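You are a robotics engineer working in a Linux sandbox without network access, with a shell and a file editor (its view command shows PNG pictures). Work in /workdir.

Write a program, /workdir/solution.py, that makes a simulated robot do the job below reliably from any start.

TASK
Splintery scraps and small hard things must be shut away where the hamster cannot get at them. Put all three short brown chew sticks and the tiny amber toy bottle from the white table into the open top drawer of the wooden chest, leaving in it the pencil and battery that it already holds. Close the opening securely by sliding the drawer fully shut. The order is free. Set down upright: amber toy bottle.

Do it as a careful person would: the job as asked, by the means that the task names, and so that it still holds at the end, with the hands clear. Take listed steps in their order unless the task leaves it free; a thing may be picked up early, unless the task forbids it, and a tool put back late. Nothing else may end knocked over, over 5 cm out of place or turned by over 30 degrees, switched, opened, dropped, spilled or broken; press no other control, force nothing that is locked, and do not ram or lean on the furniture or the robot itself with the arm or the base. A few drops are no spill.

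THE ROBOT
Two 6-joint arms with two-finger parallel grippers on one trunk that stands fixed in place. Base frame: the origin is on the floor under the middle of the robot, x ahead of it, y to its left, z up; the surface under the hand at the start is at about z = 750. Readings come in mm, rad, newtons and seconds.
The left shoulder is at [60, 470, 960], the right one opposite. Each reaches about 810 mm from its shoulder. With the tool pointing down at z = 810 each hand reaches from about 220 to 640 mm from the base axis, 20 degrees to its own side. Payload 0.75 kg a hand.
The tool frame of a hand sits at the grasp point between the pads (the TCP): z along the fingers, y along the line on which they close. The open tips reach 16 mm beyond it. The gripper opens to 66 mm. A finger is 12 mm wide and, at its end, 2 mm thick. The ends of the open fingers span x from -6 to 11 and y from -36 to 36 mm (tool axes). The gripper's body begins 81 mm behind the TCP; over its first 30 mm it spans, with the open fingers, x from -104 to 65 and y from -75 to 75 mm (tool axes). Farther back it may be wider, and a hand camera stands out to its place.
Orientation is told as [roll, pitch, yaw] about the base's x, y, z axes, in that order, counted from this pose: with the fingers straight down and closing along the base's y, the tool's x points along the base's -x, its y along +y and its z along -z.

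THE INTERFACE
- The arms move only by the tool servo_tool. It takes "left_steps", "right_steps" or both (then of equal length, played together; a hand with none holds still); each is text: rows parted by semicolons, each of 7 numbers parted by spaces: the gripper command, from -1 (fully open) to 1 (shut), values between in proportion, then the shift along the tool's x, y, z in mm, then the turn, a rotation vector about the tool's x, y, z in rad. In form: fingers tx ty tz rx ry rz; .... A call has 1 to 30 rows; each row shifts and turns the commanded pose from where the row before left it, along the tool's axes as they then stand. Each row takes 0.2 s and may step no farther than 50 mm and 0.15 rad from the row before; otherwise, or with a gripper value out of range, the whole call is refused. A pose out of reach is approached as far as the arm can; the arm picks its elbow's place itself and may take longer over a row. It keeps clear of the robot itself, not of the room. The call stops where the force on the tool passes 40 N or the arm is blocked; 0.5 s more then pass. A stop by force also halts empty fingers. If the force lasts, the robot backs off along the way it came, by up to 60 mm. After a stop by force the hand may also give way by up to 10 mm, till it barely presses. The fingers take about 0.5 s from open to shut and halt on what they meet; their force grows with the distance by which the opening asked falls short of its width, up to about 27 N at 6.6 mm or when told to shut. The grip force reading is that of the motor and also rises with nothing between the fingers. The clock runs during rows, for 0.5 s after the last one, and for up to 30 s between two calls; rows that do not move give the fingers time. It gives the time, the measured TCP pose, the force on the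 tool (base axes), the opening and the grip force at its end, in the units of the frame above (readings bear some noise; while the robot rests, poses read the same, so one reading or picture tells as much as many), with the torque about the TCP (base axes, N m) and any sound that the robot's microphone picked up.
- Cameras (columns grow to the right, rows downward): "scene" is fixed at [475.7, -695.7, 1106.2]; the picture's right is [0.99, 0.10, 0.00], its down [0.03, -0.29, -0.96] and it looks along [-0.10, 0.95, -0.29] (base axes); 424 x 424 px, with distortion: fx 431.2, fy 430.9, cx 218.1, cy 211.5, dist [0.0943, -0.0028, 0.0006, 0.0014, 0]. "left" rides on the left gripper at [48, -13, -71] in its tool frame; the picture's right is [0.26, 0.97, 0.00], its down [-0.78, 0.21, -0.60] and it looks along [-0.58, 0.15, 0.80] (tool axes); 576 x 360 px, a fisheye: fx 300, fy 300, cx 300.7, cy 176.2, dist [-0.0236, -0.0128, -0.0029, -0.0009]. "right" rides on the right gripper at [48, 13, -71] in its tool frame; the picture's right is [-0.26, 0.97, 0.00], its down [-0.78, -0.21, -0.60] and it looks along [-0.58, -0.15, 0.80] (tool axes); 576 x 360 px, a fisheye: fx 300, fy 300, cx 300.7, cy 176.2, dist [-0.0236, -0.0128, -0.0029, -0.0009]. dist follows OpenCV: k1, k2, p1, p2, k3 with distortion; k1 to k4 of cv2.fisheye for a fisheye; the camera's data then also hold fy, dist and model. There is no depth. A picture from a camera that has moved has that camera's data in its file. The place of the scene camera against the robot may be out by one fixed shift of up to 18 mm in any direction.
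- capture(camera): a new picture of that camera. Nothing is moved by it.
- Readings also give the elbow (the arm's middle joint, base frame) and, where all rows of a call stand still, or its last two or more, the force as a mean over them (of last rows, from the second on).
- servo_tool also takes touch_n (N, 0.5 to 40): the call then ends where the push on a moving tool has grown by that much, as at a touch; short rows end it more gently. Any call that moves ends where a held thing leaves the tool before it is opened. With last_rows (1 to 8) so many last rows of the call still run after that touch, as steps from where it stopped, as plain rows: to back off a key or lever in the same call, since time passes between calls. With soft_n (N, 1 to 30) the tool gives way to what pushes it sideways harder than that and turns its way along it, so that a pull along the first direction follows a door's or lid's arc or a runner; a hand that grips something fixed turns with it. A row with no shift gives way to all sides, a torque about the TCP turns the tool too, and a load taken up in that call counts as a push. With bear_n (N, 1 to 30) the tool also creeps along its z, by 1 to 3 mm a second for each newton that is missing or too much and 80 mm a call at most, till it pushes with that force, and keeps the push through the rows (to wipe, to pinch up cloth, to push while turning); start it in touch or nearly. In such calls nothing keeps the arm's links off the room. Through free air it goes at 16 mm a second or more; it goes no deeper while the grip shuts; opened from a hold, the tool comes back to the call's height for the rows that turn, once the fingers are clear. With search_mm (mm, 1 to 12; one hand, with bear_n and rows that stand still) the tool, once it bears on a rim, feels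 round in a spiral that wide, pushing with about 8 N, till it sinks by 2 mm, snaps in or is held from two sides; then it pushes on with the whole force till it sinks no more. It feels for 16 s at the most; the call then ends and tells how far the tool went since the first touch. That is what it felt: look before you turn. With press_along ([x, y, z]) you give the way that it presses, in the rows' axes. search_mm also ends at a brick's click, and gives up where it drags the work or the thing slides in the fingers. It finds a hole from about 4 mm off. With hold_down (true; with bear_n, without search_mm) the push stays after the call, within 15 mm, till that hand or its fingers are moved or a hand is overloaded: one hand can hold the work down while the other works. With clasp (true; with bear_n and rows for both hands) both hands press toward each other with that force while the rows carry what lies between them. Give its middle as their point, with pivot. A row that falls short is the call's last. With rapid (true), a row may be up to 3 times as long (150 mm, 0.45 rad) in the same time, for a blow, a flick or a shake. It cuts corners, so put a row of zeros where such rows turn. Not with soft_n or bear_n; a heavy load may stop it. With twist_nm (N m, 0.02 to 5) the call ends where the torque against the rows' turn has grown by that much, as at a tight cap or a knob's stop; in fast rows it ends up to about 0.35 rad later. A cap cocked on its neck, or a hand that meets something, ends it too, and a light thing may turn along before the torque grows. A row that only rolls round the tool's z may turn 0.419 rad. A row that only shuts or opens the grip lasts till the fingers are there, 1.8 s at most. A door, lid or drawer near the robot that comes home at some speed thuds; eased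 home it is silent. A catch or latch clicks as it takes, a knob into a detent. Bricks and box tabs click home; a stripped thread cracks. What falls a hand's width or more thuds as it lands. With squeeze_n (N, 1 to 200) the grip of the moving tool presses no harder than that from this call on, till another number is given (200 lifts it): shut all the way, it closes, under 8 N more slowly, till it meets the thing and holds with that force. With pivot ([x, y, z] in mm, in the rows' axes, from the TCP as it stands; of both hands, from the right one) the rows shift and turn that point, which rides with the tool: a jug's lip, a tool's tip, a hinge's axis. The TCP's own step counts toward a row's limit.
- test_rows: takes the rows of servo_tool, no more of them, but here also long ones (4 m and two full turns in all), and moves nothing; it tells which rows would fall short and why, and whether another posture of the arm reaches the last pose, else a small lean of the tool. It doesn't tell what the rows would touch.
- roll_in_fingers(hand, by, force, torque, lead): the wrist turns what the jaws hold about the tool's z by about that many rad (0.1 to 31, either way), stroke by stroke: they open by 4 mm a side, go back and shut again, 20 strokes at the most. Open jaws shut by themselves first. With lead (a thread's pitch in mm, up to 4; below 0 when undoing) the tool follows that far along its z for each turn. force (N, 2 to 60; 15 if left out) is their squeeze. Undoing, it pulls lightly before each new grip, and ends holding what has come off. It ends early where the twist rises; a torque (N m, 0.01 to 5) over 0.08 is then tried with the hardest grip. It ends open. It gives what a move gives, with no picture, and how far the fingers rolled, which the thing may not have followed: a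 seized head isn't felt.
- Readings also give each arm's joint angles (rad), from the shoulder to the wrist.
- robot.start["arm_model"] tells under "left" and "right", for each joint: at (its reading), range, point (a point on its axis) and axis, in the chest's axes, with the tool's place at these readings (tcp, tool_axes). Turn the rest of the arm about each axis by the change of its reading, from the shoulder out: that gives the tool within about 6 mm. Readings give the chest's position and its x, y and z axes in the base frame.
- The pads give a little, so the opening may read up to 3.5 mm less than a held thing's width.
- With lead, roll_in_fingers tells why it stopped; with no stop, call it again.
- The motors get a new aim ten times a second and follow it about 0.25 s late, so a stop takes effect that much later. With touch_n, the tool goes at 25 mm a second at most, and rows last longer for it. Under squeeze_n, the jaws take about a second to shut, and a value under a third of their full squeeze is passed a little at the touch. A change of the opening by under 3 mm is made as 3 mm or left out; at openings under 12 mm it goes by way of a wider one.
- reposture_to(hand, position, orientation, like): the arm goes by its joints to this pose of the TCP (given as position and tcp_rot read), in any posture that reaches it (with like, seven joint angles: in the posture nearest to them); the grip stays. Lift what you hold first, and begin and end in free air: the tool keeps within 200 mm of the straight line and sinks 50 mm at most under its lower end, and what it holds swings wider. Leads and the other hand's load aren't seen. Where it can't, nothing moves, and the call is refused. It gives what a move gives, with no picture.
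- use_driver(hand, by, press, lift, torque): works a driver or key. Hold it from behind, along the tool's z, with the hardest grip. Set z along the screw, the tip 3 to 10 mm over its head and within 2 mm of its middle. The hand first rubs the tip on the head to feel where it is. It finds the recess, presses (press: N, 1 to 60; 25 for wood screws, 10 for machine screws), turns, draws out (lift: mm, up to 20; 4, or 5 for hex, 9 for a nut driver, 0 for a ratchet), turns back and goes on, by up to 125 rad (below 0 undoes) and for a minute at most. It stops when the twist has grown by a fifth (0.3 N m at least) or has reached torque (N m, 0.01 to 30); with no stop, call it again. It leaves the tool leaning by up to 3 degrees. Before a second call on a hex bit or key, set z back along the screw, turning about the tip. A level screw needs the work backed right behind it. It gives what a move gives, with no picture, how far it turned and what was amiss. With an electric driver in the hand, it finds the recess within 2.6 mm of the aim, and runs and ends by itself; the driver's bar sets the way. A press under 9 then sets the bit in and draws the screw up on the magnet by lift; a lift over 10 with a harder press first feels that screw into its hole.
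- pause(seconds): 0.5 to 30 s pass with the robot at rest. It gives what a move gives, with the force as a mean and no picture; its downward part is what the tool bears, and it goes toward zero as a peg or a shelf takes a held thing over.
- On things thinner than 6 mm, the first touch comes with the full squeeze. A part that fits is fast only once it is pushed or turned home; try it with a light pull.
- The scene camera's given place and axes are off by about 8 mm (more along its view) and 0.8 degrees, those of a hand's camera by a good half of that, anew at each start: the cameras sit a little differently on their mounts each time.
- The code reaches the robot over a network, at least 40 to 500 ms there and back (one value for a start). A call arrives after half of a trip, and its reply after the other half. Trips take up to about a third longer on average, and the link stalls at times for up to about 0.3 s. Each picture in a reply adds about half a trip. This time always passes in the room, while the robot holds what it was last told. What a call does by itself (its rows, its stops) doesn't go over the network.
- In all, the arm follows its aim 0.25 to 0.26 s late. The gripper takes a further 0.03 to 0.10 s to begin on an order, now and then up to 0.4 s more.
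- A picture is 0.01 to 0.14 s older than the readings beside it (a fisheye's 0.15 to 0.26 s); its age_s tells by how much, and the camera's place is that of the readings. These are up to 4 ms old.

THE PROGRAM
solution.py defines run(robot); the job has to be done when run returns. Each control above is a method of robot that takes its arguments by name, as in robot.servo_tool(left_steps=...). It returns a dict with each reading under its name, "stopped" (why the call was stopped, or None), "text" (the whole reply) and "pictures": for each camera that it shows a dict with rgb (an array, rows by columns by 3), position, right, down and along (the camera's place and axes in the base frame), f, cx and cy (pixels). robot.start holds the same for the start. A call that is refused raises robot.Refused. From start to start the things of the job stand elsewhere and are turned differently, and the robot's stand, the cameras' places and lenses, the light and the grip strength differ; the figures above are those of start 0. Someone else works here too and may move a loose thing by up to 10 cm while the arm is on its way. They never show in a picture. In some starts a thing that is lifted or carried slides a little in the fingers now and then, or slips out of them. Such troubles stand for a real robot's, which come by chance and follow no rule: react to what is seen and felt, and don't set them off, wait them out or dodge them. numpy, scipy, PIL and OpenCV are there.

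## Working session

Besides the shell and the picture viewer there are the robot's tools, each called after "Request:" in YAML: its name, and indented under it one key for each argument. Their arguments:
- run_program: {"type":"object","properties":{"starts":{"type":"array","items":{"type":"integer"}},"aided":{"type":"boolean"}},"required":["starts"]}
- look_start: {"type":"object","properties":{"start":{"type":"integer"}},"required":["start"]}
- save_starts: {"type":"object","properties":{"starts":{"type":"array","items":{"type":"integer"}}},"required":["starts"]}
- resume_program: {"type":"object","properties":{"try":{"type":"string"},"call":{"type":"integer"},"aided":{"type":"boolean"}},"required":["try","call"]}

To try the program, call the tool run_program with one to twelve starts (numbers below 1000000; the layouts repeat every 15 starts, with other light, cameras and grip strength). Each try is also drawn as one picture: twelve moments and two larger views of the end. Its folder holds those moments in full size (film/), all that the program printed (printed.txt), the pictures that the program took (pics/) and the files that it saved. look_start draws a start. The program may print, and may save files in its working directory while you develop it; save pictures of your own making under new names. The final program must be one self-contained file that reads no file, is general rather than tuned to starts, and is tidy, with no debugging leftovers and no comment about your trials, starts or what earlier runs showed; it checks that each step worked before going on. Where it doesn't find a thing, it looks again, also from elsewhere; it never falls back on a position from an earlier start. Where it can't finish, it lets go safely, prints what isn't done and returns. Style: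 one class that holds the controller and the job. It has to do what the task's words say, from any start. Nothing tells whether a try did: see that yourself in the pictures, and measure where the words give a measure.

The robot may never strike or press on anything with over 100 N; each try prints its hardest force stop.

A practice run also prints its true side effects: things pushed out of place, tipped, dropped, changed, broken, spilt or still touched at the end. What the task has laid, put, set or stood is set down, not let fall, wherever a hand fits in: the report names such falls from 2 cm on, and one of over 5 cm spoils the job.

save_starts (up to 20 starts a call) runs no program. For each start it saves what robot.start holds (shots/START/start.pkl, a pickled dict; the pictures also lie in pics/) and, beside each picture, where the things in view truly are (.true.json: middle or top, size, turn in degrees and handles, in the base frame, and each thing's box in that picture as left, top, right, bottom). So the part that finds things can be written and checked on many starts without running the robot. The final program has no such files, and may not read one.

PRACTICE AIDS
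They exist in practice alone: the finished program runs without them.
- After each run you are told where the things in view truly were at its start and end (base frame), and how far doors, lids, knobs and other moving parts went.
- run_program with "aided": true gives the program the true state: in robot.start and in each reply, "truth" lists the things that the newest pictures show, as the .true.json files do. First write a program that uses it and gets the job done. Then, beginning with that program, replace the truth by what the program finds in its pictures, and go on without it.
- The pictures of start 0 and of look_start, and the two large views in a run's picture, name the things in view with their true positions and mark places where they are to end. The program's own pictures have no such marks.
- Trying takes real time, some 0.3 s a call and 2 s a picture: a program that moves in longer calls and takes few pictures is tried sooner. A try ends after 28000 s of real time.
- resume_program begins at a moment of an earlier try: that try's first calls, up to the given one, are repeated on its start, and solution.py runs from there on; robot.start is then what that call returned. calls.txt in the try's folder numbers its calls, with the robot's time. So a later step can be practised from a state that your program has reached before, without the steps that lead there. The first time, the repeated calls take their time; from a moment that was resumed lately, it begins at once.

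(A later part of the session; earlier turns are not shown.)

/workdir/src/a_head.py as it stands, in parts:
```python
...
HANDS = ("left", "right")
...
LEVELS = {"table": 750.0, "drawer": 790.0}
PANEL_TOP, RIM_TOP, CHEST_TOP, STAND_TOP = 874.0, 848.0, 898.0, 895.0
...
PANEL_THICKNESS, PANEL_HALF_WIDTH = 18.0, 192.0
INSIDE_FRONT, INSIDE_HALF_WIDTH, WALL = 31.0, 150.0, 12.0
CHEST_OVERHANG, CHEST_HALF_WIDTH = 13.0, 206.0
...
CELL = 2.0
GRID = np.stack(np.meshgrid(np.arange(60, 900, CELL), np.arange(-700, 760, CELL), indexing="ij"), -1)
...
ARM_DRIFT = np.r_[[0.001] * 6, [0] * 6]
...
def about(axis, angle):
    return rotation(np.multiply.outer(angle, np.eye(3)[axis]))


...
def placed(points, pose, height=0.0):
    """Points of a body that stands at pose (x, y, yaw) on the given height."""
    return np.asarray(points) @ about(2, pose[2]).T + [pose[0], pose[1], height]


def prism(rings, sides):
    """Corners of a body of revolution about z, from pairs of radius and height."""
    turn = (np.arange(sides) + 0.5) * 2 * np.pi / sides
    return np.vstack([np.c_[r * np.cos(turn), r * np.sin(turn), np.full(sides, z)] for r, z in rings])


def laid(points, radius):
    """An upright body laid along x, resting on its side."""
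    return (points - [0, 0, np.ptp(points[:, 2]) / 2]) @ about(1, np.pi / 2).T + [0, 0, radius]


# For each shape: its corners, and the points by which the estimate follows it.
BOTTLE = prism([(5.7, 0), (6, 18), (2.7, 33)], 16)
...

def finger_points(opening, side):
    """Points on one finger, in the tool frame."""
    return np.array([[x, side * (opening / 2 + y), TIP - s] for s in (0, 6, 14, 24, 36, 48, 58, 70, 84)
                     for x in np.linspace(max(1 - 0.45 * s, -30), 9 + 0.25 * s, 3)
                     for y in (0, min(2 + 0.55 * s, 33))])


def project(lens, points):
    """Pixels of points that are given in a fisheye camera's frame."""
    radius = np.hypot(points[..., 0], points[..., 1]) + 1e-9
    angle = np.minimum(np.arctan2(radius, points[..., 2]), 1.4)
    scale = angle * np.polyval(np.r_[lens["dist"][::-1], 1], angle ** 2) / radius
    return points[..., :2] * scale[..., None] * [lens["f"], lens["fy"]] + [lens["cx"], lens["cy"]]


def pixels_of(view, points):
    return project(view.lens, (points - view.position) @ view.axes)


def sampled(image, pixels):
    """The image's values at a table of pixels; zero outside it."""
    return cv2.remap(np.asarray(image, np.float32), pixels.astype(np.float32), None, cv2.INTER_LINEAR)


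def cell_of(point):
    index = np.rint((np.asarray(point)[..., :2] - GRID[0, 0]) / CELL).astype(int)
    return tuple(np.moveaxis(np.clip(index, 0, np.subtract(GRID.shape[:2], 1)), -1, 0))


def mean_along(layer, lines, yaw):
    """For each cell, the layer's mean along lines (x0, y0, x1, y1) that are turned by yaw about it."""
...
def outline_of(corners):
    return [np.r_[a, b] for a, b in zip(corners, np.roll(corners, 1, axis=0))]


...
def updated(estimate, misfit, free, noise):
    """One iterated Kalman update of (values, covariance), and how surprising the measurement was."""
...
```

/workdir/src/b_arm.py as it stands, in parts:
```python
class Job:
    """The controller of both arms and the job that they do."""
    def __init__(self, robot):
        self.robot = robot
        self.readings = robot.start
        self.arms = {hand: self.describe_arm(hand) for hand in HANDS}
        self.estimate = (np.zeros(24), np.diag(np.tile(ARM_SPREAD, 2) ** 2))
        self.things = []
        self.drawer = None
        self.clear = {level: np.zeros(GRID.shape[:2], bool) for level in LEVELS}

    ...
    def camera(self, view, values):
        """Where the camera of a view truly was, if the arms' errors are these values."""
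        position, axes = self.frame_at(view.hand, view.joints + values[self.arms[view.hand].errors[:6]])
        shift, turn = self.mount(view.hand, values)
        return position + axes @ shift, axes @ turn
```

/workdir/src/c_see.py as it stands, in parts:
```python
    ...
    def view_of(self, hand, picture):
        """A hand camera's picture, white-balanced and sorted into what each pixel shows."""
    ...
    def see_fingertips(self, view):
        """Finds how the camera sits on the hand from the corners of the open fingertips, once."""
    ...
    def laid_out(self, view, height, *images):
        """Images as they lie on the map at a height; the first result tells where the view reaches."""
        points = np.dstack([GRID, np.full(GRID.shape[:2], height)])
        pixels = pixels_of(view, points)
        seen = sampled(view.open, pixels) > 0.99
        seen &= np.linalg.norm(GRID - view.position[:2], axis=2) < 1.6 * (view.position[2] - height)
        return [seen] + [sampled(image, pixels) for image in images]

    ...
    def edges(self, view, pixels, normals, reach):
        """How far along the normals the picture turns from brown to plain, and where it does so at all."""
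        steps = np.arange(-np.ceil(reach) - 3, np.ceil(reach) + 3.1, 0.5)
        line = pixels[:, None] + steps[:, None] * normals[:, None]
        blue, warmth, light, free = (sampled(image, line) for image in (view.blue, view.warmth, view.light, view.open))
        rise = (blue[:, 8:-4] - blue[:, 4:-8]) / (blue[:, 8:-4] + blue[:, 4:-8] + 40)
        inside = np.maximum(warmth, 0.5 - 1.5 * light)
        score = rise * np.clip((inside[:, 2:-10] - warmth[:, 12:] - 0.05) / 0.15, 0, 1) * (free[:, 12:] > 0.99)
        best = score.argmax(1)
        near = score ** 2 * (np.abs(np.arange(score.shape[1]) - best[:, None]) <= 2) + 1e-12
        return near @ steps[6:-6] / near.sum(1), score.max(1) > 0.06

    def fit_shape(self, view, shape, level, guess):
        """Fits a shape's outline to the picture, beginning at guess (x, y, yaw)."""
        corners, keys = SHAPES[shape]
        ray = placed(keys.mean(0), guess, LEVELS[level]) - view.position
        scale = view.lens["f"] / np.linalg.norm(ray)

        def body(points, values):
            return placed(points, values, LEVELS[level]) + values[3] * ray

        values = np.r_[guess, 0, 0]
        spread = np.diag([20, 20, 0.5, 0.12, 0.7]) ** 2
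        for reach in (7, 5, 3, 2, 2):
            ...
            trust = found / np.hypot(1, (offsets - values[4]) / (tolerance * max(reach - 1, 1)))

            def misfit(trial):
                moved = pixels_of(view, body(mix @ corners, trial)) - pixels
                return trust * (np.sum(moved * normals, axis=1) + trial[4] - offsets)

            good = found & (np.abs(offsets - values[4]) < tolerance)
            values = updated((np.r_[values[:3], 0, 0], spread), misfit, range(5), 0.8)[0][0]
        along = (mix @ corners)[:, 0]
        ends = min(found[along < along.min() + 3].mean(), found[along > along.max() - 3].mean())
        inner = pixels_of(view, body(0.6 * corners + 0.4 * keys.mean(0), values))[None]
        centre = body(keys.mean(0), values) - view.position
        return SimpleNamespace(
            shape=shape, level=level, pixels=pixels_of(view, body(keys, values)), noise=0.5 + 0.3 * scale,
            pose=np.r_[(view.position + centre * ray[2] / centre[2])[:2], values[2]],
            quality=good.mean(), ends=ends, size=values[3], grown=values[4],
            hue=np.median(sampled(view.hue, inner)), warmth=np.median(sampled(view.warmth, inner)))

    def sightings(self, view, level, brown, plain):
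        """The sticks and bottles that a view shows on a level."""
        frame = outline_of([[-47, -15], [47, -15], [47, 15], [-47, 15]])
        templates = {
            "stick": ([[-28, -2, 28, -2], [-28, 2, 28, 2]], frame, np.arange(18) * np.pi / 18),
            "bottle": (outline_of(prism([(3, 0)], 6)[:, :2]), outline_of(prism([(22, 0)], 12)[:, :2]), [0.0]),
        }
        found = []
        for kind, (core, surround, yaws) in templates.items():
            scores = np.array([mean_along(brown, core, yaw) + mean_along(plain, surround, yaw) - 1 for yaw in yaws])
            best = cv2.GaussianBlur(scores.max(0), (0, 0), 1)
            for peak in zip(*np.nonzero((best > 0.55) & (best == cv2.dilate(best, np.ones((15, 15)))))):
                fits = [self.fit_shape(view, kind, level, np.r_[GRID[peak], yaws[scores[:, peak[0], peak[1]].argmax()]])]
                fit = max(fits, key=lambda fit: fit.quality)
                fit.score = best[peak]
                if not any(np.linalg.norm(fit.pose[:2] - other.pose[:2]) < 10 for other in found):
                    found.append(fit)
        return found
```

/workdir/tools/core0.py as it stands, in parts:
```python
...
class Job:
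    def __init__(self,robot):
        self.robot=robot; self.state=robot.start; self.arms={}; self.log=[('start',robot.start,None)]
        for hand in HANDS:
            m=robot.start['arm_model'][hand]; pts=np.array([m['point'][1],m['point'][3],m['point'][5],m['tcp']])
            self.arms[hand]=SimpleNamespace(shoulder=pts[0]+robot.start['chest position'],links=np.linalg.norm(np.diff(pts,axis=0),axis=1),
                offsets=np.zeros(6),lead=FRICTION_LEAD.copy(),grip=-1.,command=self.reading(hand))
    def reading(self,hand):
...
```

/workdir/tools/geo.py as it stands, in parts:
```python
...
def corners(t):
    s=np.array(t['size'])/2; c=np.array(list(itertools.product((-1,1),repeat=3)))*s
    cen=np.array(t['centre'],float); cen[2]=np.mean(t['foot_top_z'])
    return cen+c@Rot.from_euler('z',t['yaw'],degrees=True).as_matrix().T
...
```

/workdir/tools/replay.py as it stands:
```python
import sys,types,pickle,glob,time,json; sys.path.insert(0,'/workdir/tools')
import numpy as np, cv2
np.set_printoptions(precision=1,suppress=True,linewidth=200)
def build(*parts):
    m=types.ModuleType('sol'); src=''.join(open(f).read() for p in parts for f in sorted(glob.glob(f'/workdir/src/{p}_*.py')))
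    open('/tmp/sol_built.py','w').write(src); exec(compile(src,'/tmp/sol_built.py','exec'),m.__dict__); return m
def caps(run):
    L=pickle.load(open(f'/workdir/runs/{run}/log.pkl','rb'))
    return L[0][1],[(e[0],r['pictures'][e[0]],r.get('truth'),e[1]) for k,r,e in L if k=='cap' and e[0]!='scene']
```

```bash
cd /workdir && python3 - <<'E'
a=open('src/a_head.py').read()
i=a.index("# For each shape"); k=a.index("def finger_points")
a=a[:i]+'''def rounded_box(half, radius):
    """Corners of a box with rounded edges that rests on z = 0."""
    ways = np.array(list(itertools.product((0, 1), repeat=3))[1:])
    corner = np.subtract(half, radius) + radius * ways / np.linalg.norm(ways, axis=1, keepdims=True)
    return np.vstack([corner * signs for signs in itertools.product((-1, 1), repeat=3)]) + [0, 0, half[2]]


# A shape has corners, key points by which it is followed, and limits for its hue and warmth.
BOTTLE = prism([(5.2, 0), (5.8, 2), (5.8, 17), (2.7, 33)], 16)
SHAPES = {
    "stick": SimpleNamespace(kind="stick", corners=rounded_box([35, 5.5, 5.5], 3.2), hue=(0.39, 0.545), warmth=0.2,
                             keys=np.array([[-35, 0, 5.5], [35, 0, 5.5]])),
    "bottle": SimpleNamespace(kind="bottle", corners=BOTTLE, hue=(0.485, 0.68), warmth=0.38,
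                              keys=np.array([[0, 0, 12.0]])),
    "fallen bottle": SimpleNamespace(kind="bottle", corners=laid(BOTTLE, 5.8), hue=(0.485, 0.68), warmth=0.38,
                                     keys=np.array([[-16.5, 0, 5.8], [16.5, 0, 5.8]])),
}


'''+a[k:]
a=a.replace('''def prism(''','''def relative(points, pose):
    """Points on the map, told in the frame of a pose (x, y, yaw)."""
    return (np.asarray(points)[..., :2] - pose[:2]) @ about(2, pose[2])[:2, :2]


def prism(''')
open('src/a_head.py','w').write(a)
b=open('src/b_arm.py').read()
b=b.replace("        self.drawer = None\n","        self.views = []\n        self.drawer = None\n")
b=b.replace("        self.things = []\n","        for hand in HANDS:\n            self.view_of(hand, robot.start[\"pictures\"][hand])\n        self.things = []\n")
open('src/b_arm.py','w').write(b)
c=open('src/c_see.py').read()
c=c.replace("(blue[:, 8:-4] + blue[:, 4:-8] + 40)","(blue[:, 8:-4] + blue[:, 4:-8] + 120)").replace("score.max(1) > 0.06","score.max(1) > 0.04")
c=c.replace("        corners, keys = SHAPES[shape]\n","        corners, keys = SHAPES[shape].corners, SHAPES[shape].keys\n")
i=c.index("        along = (mix @ corners)[:, 0]")
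c=c[:i]+'''        along = (mix @ corners)[:, 0]
        ends = min(found[along < along.min() + 3].mean(), found[along > along.max() - 3].mean())
        inner = pixels_of(view, body(0.5 * (corners + keys.mean(0)), values))[None]
        hue, warmth = (np.median(sampled(image, inner)) for image in (view.hue, view.warmth))
        centre = body(keys.mean(0), values) - view.position
        sound = (good.mean() > 0.65 and ends > 0.55 and abs(values[3]) < 0.27 and abs(values[4]) < 2
                 and SHAPES[shape].hue[0] < hue < SHAPES[shape].hue[1] and warmth > SHAPES[shape].warmth)
        error = np.where(found, np.minimum(np.abs(offsets - values[4]) / tolerance, 1.5), 1.5)
        return SimpleNamespace(
            shape=shape, kind=SHAPES[shape].kind, level=level, sound=sound,
            pose=np.r_[(view.position + centre * ray[2] / centre[2])[:2], values[2]],
            pixels=pixels_of(view, body(keys, values)), noise=0.5 + 0.3 * scale,
            flaw=error.mean() + 4 * values[3] ** 2)

    def level_maps(self, view, level):
        """Which cells of a level a view shows, which of them brown and which plain."""
        height = LEVELS[level] + 6
        seen, brown, plain = self.laid_out(view, height, view.brown, view.plain)
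        if self.drawer is None:
            seen &= level == "table"
        else:
            # A line of sight has to go in through the drawer's opening, or to pass the drawer by.
            for passing in (height, PANEL_TOP):
                part = (view.position[2] - passing) / (view.position[2] - height)
                x, y = np.moveaxis(relative(view.position[:2] + part * (GRID - view.position[:2]), self.drawer.pose), -1, 0)
                if level == "drawer":
                    seen &= (x > INSIDE_FRONT) & (x < self.drawer.travel - CHEST_OVERHANG) & (abs(y) < INSIDE_HALF_WIDTH)
                else:
                    seen &= (x < -10) | (abs(y) > PANEL_HALF_WIDTH)
        return seen, brown * seen, plain * seen

    def sightings(self, view, level):
        """The sticks and bottles that a view shows on a level."""
        seen, brown, plain = self.level_maps(view, level)
        if seen.sum() < 500:
            return []

        def peaks(core, surround, yaws, least):
            scores = np.array([mean_along(brown, core, yaw) + mean_along(plain, surround, yaw) - 1 for yaw in yaws])
            best = cv2.GaussianBlur(scores.max(0), (0, 0), 1)
            cells = np.argwhere((best > least) & (best == cv2.dilate(best, np.ones((15, 15)))))
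            return [np.r_[GRID[i, j], yaws[scores[:, i, j].argmax()]] for i, j in cells]

        found = []

        def taken(pose):
            return any(abs(relative(pose, other.pose)[1]) < 9
                       and abs(relative(pose, other.pose)[0]) < SHAPES[other.shape].corners[:, 0].max() + 4
                       for other in found)

        def keep_best(trials):
            fits = [fit for fit in (self.fit_shape(view, shape, level, pose) for shape, pose in trials) if fit.sound]
            if fits:
                best = min(fits, key=lambda fit: fit.flaw + 0.12 * (fit.shape == "fallen bottle"))
                if not taken(best.pose):
                    found.append(best)

        for pose in peaks([[-28, -2, 28, -2], [-28, 2, 28, 2]], outline_of([[-47, -15], [47, -15], [47, 15], [-47, 15]]),
                          np.arange(18) * np.pi / 18, 0.45):
            keep_best([("stick", pose)])
        amber = self.laid_out(view, LEVELS[level] + 6, (view.warmth > 0.33) & (view.hue > 0.46))[1] * brown
        for pose in peaks(outline_of(prism([(3, 0)], 6)[:, :2]), outline_of(prism([(22, 0)], 12)[:, :2]), [0.0], 0.5):
            i, j = cell_of(pose)
            blob = np.argwhere(amber[max(i - 11, 0):i + 12, max(j - 11, 0):j + 12] > 0.5) * CELL
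            if len(blob) < 12 or taken(pose):
                continue
            way = np.linalg.eigh(np.cov(blob.T))[1][:, 1]
            middle = GRID[max(i - 11, 0), max(j - 11, 0)] + blob.mean(0)
            keep_best([("bottle", pose)] + [("fallen bottle", np.r_[middle, np.arctan2(way[1], way[0]) + turn])
                                            for turn in (0, np.pi)])
        return found

    # Keeping track. The estimate holds both arms' errors, then x, y and yaw of each thing.

    def keep_things(self, keep):
        slots = np.r_[np.arange(24), [24 + 3 * k + i for k, kept in enumerate(keep) if kept for i in range(3)]].astype(int)
        self.estimate = (self.estimate[0][slots], self.estimate[1][np.ix_(slots, slots)])
        self.things = list(itertools.compress(self.things, keep))
        for thing, pose in zip(self.things, self.estimate[0][24:].reshape(-1, 3)):
            thing.pose = pose

    def forget(self, thing):
        self.keep_things([other is not thing for other in self.things])

    def recognise(self, view, found):
        """Takes each sighting as a known thing, a new one or a mistake, whichever fits best with the others."""
        errors, known = self.arms[view.hand].errors, len(self.things)
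        values = np.concatenate([self.estimate[0]] + [sighting.pose for sighting in found])
        spread = np.r_[np.zeros(24), np.tile([0.3, 0.3, 0.005], known), np.tile([60, 60, 0.5], len(found))]
        spread[errors] = ARM_DRIFT
        covariance = np.pad(self.estimate[1], (0, 3 * len(found))) + np.diag(spread ** 2)
        self.things += found

        def matched(estimate, sighting, k):
            slots = np.arange(3) + 24 + 3 * k
            keys = SHAPES[sighting.shape].keys
            if sighting.shape == "stick" and np.cos(estimate[0][slots[2]] - sighting.pose[2]) < 0:
                keys = keys[::-1]

            def misfit(trial):
                position, axes = self.camera(view, trial)
                points = placed(keys, trial[slots], LEVELS[sighting.level])
                return (project(view.lens, (points - position) @ axes) - sighting.pixels).ravel()

            return updated(estimate, misfit, np.r_[errors, slots], sighting.noise)

        stories = [(0.0, (values, covariance), [])]
        for new, sighting in enumerate(found, known):
            alike = [k for k, thing in enumerate(self.things[:known])
                     if (thing.shape, thing.level) == (sighting.shape, sighting.level)
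                     and np.linalg.norm((thing.pose - sighting.pose)[:2]) < 110]
            longer = []
            for cost, estimate, used in stories:
                longer.append((cost + 45, estimate, used))
                for k in set(alike + [new]) - set(used):
                    better, surprise = matched(estimate, sighting, k)
                    longer.append((cost + surprise + 22 * (k == new), better, used + [k]))
            stories = sorted(longer, key=lambda story: story[0])[:3]
        _, self.estimate, used = stories[0]
        view.things = [self.things[k] for k in used]
        self.keep_things([k < known or k in used for k in range(len(self.things))])

    def map_view(self, view):
        """Enters the free places that a view shows, and tells which things are no longer where they were."""
        view.position, view.axes = self.camera(view, self.estimate[0])
        gone = []
        for level, clear in self.clear.items():
            seen, brown, plain = self.level_maps(view, level)
            clear[seen] = plain[seen] > 0.5
            for thing in self.things:
                if thing.level == level and not any(thing is other for other in view.things):
                    body = cell_of(placed(0.7 * SHAPES[thing.shape].corners, thing.pose))
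                    empty = seen[cell_of(thing.pose)] and plain[body].mean() > 0.45
                    if empty or any(other.kind == thing.kind and np.linalg.norm((other.pose - thing.pose)[:2]) < 25
                                    and other.level == level for other in view.things):
                        gone.append(thing)
        return gone

    def look(self, hand):
        """Takes a picture from where the hand is and brings what is known up to date."""
        view = self.view_of(hand, self.robot.capture(camera=hand)["pictures"][hand])
        if not self.arms[hand].tips_seen:
            self.see_fingertips(view)
        view.position, view.axes = self.camera(view, self.estimate[0])
        self.recognise(view, [sighting for level in LEVELS for sighting in self.sightings(view, level)])
        for thing in self.map_view(view):
            self.forget(thing)
        self.views = self.views[-11:] + [view]
        return view

    def locate_drawer(self, views):
        """Finds the drawer by the edges at which its white inside ends: front panel, side walls and chest top."""
        slope = []
        for view in views:
            view.position, view.axes = self.camera(view, self.estimate[0])
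            white = np.log(view.blue + 25) - 3 * view.warmth
            layers = {}
            for height in (RIM_TOP, PANEL_TOP, CHEST_TOP - 18):
                seen, layer = self.laid_out(view, height, white)
                rise = np.dstack(np.gradient(cv2.GaussianBlur(layer, (0, 0), 0.8)))
                rise /= np.linalg.norm(rise, axis=2, keepdims=True) + 0.06
                layers[height] = rise * cv2.erode(seen.astype(np.uint8), np.ones((5, 5)))[..., None]
            slope.append(layers)

        def edge(height, yaw, inward, line, blur):
            way = (about(2, yaw)[:2, :2] @ inward).astype(np.float32)
            layer = np.mean([layers[height] @ way for layers in slope], 0)
            layer = cv2.GaussianBlur(cv2.dilate(layer, np.ones((blur, blur))), (0, 0), 0.8)
            return mean_along(layer, [line], yaw)

        def fit(yaw, blur):
            side = INSIDE_HALF_WIDTH + WALL
            edges = [edge(PANEL_TOP, yaw, [1, 0], [PANEL_THICKNESS, -side, PANEL_THICKNESS, side], blur),
                     edge(RIM_TOP, yaw, [0, -1], [INSIDE_FRONT, side, 220, side], blur),
                     edge(RIM_TOP, yaw, [0, 1], [INSIDE_FRONT, -side, 220, -side], blur)]
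            score = np.prod([np.maximum(one, 0) + 0.1 for one in edges], 0) ** (1 / 3) - 0.1
            cell = np.unravel_index(score.argmax(), score.shape)
            return score[cell], np.r_[GRID[cell], yaw]

        score, pose = max((fit(yaw, 3) for yaw in np.radians(np.arange(-20, 21, 2))), key=lambda pair: pair[0])
        pose = max((fit(pose[2] + turn, 1) for turn in np.radians(np.arange(-2, 2.1, 0.5))), key=lambda pair: pair[0])[1]
        depths = np.arange(200.0, 380.0)
        chest = edge(CHEST_TOP - 18, pose[2], [-1, 0], [0, -120, 0, 120], 1)
        chest = chest[cell_of(placed(np.outer(depths, [1, 0, 0]), pose))]
        return SimpleNamespace(pose=pose, travel=depths[chest.argmax()] + CHEST_OVERHANG, score=score, chest=chest.max())

'''
open('src/c_see.py','w').write(c)
E
cd tools; cat > t7.py <<'E'
from replay import *
S=build('a','b','c')
for run in sys.argv[1:]:
    st,C=caps(run); rb=types.SimpleNamespace(start=st); j=S.Job(rb); T0={tuple(t['centre']):t for T in [st['truth']]+[c[2] for c in C] for t in T if t['name'] in('chew stick','amber toy bottle')}
    D=np.array([t for t in st['truth'] if t['name'].endswith('inside')][0]['top'][:2])-[208,0]
    C=[c for c in C if c[3][c[0]+'_opening']>60]; order=list(range(len(C)))
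    if run.startswith('008'): order=[4,5,6,3,0,1,2]+order[7:-1]
    o=[]; t0=time.time(); V={}
    for n in order:
        h,p,T,last=C[n]; rb.capture=lambda camera:{'pictures':{h:p}}
        old=list(j.things); v=V[n]=j.look(h)
        o.append('%s%d:%s/%d'%(h[0],n,''.join(t.shape[0].upper() if not any(t is u for u in old) else t.shape[0] for t in v.things),len(j.things)))
        if n==2 and run.startswith('008'):
            d=j.locate_drawer([V[0],V[1]]); print('  drawer',d.pose[:2]-D,np.degrees(d.pose[2]).round(1),d.travel,'%.2f %.2f'%(d.score,d.chest))
    print(run,'%.1fs'%((time.time()-t0)/len(order)),*o)
    print('   ',*[str(min(((t.pose[:2]-c[:2]) for c in T0),key=np.linalg.norm)) for t in j.things])
E
python3 t7.py 008_start{0,5,8,9,12} 003_start{0,6,7}
```

```text
  drawer [9. 2.] -0.5 263.0 0.48 0.38
008_start0 0.9s r4:SSS/3 r5:sBF/5 r6:ssb/5 l3:sss/5 l0:sb/5 l1:/5 l2:/5 r7:sbf/5 r8:sb/5 r9:b/5 r10:ssb/5 r11:s/5 r12:s/5 r13:/5 r14:/5 r15:s/5
    [ 5.5 -1.7] [ 5.9 -0.7] [ 5.5 -1.5] [ 6.2 -1.6] [  83.4 -204.8]
  drawer [11. -2.] 2.0 235.0 0.29 0.16
008_start5 0.8s r4:SS/2 r5:ssB/3 r6:ssF/4 l3:Ss/5 l0:s/5 l1:s/5 l2:/5 r7:bf/5 r8:b/5 r9:b/5 r10:/5 r11:sb/5 r12:b/5 r13:/5 r14:/5 r15:s/5
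    [8.4 1.2] [10.8  3.8] [9.6 1.4] [  85.9 -183.6] [8.9 1.1]
  drawer [ 5. -2.] 0.0 268.0 0.36 0.35
008_start8 0.9s r4:SSB/3 r5:sb/3 r6:ssbF/4 l3:Ssb/5 l0:s/5 l1:s/5 l2:/5 r7:ssbf/5 r8:b/5 r9:b/5 r10:s/5 r11:s/5 r12:s/5 r13:s/5 r14:s/5 r15:s/5
    [ 0.4 -5.9] [ 2.5 -8.7] [-0.8 -5.8] [  16.9 -222.1] [-2.1 -3.6]
  drawer [21. -4.] 1.0 269.0 0.33 0.36
008_start9 0.9s r4:SSB/3 r5:ssb/3 r6:ssb/3 l3:ssbF/4 l0:s/4 l1:/4 l2:/4 l7:ssb/4 l8:ssb/4 l9:sb/4 l10:Sss/5 l11:s/5 l12:s/5 l13:ssF/6 l14:s/6 l15:s/6
    [ 0.8 -4.4] [ 2.5 -5.5] [ 0.1 -4.5] [ 215.8 -166.2] [ 0.6 -2.1] [ 115.9 -165.1]
  drawer [7. 0.] 0.0 268.0 0.41 0.30
008_start12 0.8s r4:SS/2 r5:sSF/4 r6:ssB/5 l3:ssb/5 l0:sb/5 l1:/5 l2:/5 r7:sb/5 r8:sb/5 r9:sb/5 r10:sb/5 r11:ss/5 r12:s/5 r13:/5
    [ 5.7 -1.9] [ 5.6 -2.6] [ 6.9 -3.2] [  49.6 -258.5] [ 6. -2.]
003_start0 0.8s r0:SSB/3 r1:ssFF/4 r2:ssB/4 r3:b/4 r4:ssb/4 r5:Ss/5 r6:sb/5 r7:ssb/5 r8:sss/5 r9:ssb/5 r10:ssF/5 r11:ssB/5
    [10.7 -6.2] [12.3 -7.9] [ 26.6 -14.7] [14.1 -6.8] [ 9.9 -7.4]
003_start6 0.8s r0:SSB/3 r1:ssb/3 r2:ssb/3 r3:sb/3 r4:ssb/3 r5:s/3 r6:ssb/3 r7:Ssb/4 r8:ss/4 r9:ssb/4 r10:sb/4 r11:ssb/4
    [  9.7 -11.5] [ 11.1 -13.6] [  7.6 -12.2] [ 8.5 -7.9]
003_start7 0.8s r0:SSS/3 r1:ssB/4 r2:ssb/4 r3:ssb/4 r4:ssb/4 r5:ss/4 r6:ss/4 r7:sb/4 r8:ssb/4 r9:sss/4 r10:ss/4 r11:sss/4
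    [1.1 8.8] [0.8 9.9] [ 1.6 11.9] [-0.3  6.4]
```

```bash
cd /workdir; ls; ls src tools runs | head -100; cat src/a_head.py
```

```text
exp.py
pics
runs
shots
solution.py
src
start0
tools
view
runs:
002_start0
003_start0
003_start6
003_start7
006_start7
007_start11
008_start0
008_start12
008_start5
008_start8
008_start9
009_start9
010_start9
011_start9

src:
a_head.py
b_arm.py
c_see.py

tools:
base.py
core0.py
exp_collect.py
fit0.py
fric.py
fric2.py
geo.py
montage.py
replay.py
seg0.py
sheet.py
t1.py
t1b.py
t2.py
t3.py
t4.py
t5.py
t6.py
t7.py
"""Puts the chew sticks and the toy bottle into the open drawer and slides it shut.

Lengths are in mm and angles in rad, in the base frame unless told otherwise.
A frame is a pair (position, axes); the axes are the columns of a matrix.
"""
import itertools
from types import SimpleNamespace

import cv2
import numpy as np
from scipy.spatial.transform import Rotation

HANDS = ("left", "right")
WANTED = {"bottle": 1, "stick": 3}

# The room. The drawer's own frame lies at the middle of its front face, x pointing inward.
LEVELS = {"table": 750.0, "drawer": 790.0}
PANEL_TOP, RIM_TOP, CHEST_TOP, STAND_TOP = 874.0, 848.0, 898.0, 895.0
STAND_FRONT = 150.0
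PANEL_THICKNESS, PANEL_HALF_WIDTH = 18.0, 192.0
INSIDE_FRONT, INSIDE_HALF_WIDTH, WALL = 31.0, 150.0, 12.0
CHEST_OVERHANG, CHEST_HALF_WIDTH = 13.0, 206.0

# The map on which pictures are laid out.
CELL = 2.0
GRID = np.stack(np.meshgrid(np.arange(60, 900, CELL), np.arange(-700, 760, CELL), indexing="ij"), -1)

# The arms.
DOWN = np.diag([-1.0, 1.0, -1.0])
FLANGE = np.array([[0.0, 0, 1], [0, 1, 0], [-1, 0, 0]])
TIP = 16.0
WIDE = 66.0
TIP_CORNERS = np.array([[8.7, -33.2, TIP], [8.7, 33.2, TIP]])
FRICTION_LAG = np.array([3, 17, 9, 4, 7, 7]) / 1000
# What is unknown of an arm: its six joint offsets, its camera's shift and its camera's turn.
ARM_SPREAD = np.r_[np.radians([1.5, 1, 1, 3, 2, 1.5]), [4] * 3, np.radians([0.6] * 3)]
ARM_DRIFT = np.r_[[0.001] * 6, [0] * 6]


def rotation(vector):
    vector = np.asarray(vector, float)
    return Rotation.from_rotvec(vector.reshape(-1, 3)).as_matrix().reshape(vector.shape + (3,))


def about(axis, angle):
    return rotation(np.multiply.outer(angle, np.eye(3)[axis]))


def transposed(axes):
    return np.swapaxes(axes, -1, -2)


def placed(points, pose, height=0.0):
    """Points of a body that stands at pose (x, y, yaw) on the given height."""
    return np.asarray(points) @ about(2, pose[2]).T + [pose[0], pose[1], height]


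def relative(points, pose):
    """Points on the map, told in the frame of a pose (x, y, yaw)."""
    return (np.asarray(points)[..., :2] - pose[:2]) @ about(2, pose[2])[:2, :2]


def prism(rings, sides):
    """Corners of a body of revolution about z, from pairs of radius and height."""
    turn = (np.arange(sides) + 0.5) * 2 * np.pi / sides
    return np.vstack([np.c_[r * np.cos(turn), r * np.sin(turn), np.full(sides, z)] for r, z in rings])


def laid(points, radius):
    """An upright body laid along x, resting on its side."""
    return (points - [0, 0, np.ptp(points[:, 2]) / 2]) @ about(1, np.pi / 2).T + [0, 0, radius]


def rounded_box(half, radius):
    """Corners of a box with rounded edges that rests on z = 0."""
    ways = np.array(list(itertools.product((0, 1), repeat=3))[1:])
    corner = np.subtract(half, radius) + radius * ways / np.linalg.norm(ways, axis=1, keepdims=True)
    return np.vstack([corner * signs for signs in itertools.product((-1, 1), repeat=3)]) + [0, 0, half[2]]


# A shape has corners, key points by which it is followed, and limits for its hue and warmth.
BOTTLE = prism([(5.2, 0), (5.8, 2), (5.8, 17), (2.7, 33)], 16)
SHAPES = {
    "stick": SimpleNamespace(kind="stick", corners=rounded_box([35, 5.5, 5.5], 3.2), hue=(0.39, 0.545), warmth=0.2,
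                             keys=np.array([[-35, 0, 5.5], [35, 0, 5.5]])),
    "bottle": SimpleNamespace(kind="bottle", corners=BOTTLE, hue=(0.485, 0.68), warmth=0.38,
                              keys=np.array([[0, 0, 12.0]])),
    "fallen bottle": SimpleNamespace(kind="bottle", corners=laid(BOTTLE, 5.8), hue=(0.485, 0.68), warmth=0.38,
                                     keys=np.array([[-16.5, 0, 5.8], [16.5, 0, 5.8]])),
}


def finger_points(opening, side):
    """Points on one finger, in the tool frame."""
    return np.array([[x, side * (opening / 2 + y), TIP - s] for s in (0, 6, 14, 24, 36, 48, 58, 70, 84)
                     for x in np.linspace(max(1 - 0.45 * s, -30), 9 + 0.25 * s, 3)
                     for y in (0, min(2 + 0.55 * s, 33))])


def project(lens, points):
    """Pixels of points that are given in a fisheye camera's frame."""
    radius = np.hypot(points[..., 0], points[..., 1]) + 1e-9
    angle = np.minimum(np.arctan2(radius, points[..., 2]), 1.4)
    scale = angle * np.polyval(np.r_[lens["dist"][::-1], 1], angle ** 2) / radius
    return points[..., :2] * scale[..., None] * [lens["f"], lens["fy"]] + [lens["cx"], lens["cy"]]


def pixels_of(view, points):
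    return project(view.lens, (points - view.position) @ view.axes)


def sampled(image, pixels):
    """The image's values at a table of pixels; zero outside it."""
    return cv2.remap(np.asarray(image, np.float32), pixels.astype(np.float32), None, cv2.INTER_LINEAR)


def cell_of(point):
    index = np.rint((np.asarray(point)[..., :2] - GRID[0, 0]) / CELL).astype(int)
    return tuple(np.moveaxis(np.clip(index, 0, np.subtract(GRID.shape[:2], 1)), -1, 0))


def mean_along(layer, lines, yaw):
    """For each cell, the layer's mean along lines (x0, y0, x1, y1) that are turned by yaw about it."""
    ends = np.reshape(lines, (-1, 2)) @ about(2, yaw)[:2, :2].T / CELL
    half = int(np.abs(ends).max()) + 2
    kernel = np.zeros((2 * half + 1,) * 2, np.float32)
    for start, end in ends.reshape(-1, 2, 2):
        index = np.rint(np.linspace(start, end, int(2 * np.linalg.norm(end - start)) + 1)).astype(int) + half
        np.add.at(kernel, tuple(index.T), 1)
    return cv2.filter2D(layer, -1, kernel / kernel.sum(), borderType=cv2.BORDER_CONSTANT)


def outline_of(corners):
    return [np.r_[a, b] for a, b in zip(corners, np.roll(corners, 1, axis=0))]


def slopes(function, values, free):
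    """A function's value and its derivatives by the free ones of its arguments."""
    value = function(values)
    jacobian = np.zeros((len(value), len(values)))
    for index in free:
        nudged = values.copy()
        nudged[index] += 1e-4
        jacobian[:, index] = (function(nudged) - value) / 1e-4
    return value, jacobian


def updated(estimate, misfit, free, noise):
    """One iterated Kalman update of (values, covariance), and how surprising the measurement was."""
    prior, covariance = estimate
    values = prior
    for _ in range(3):
        error, jacobian = slopes(misfit, values, free)
        innovation = jacobian @ (values - prior) - error
        weight = np.linalg.inv(jacobian @ covariance @ jacobian.T + noise ** 2 * np.eye(len(error)))
        gain = covariance @ jacobian.T @ weight
        values = prior + gain @ innovation
    covariance = covariance - gain @ jacobian @ covariance
    return (values, (covariance + covariance.T) / 2), innovation @ weight @ innovation
```

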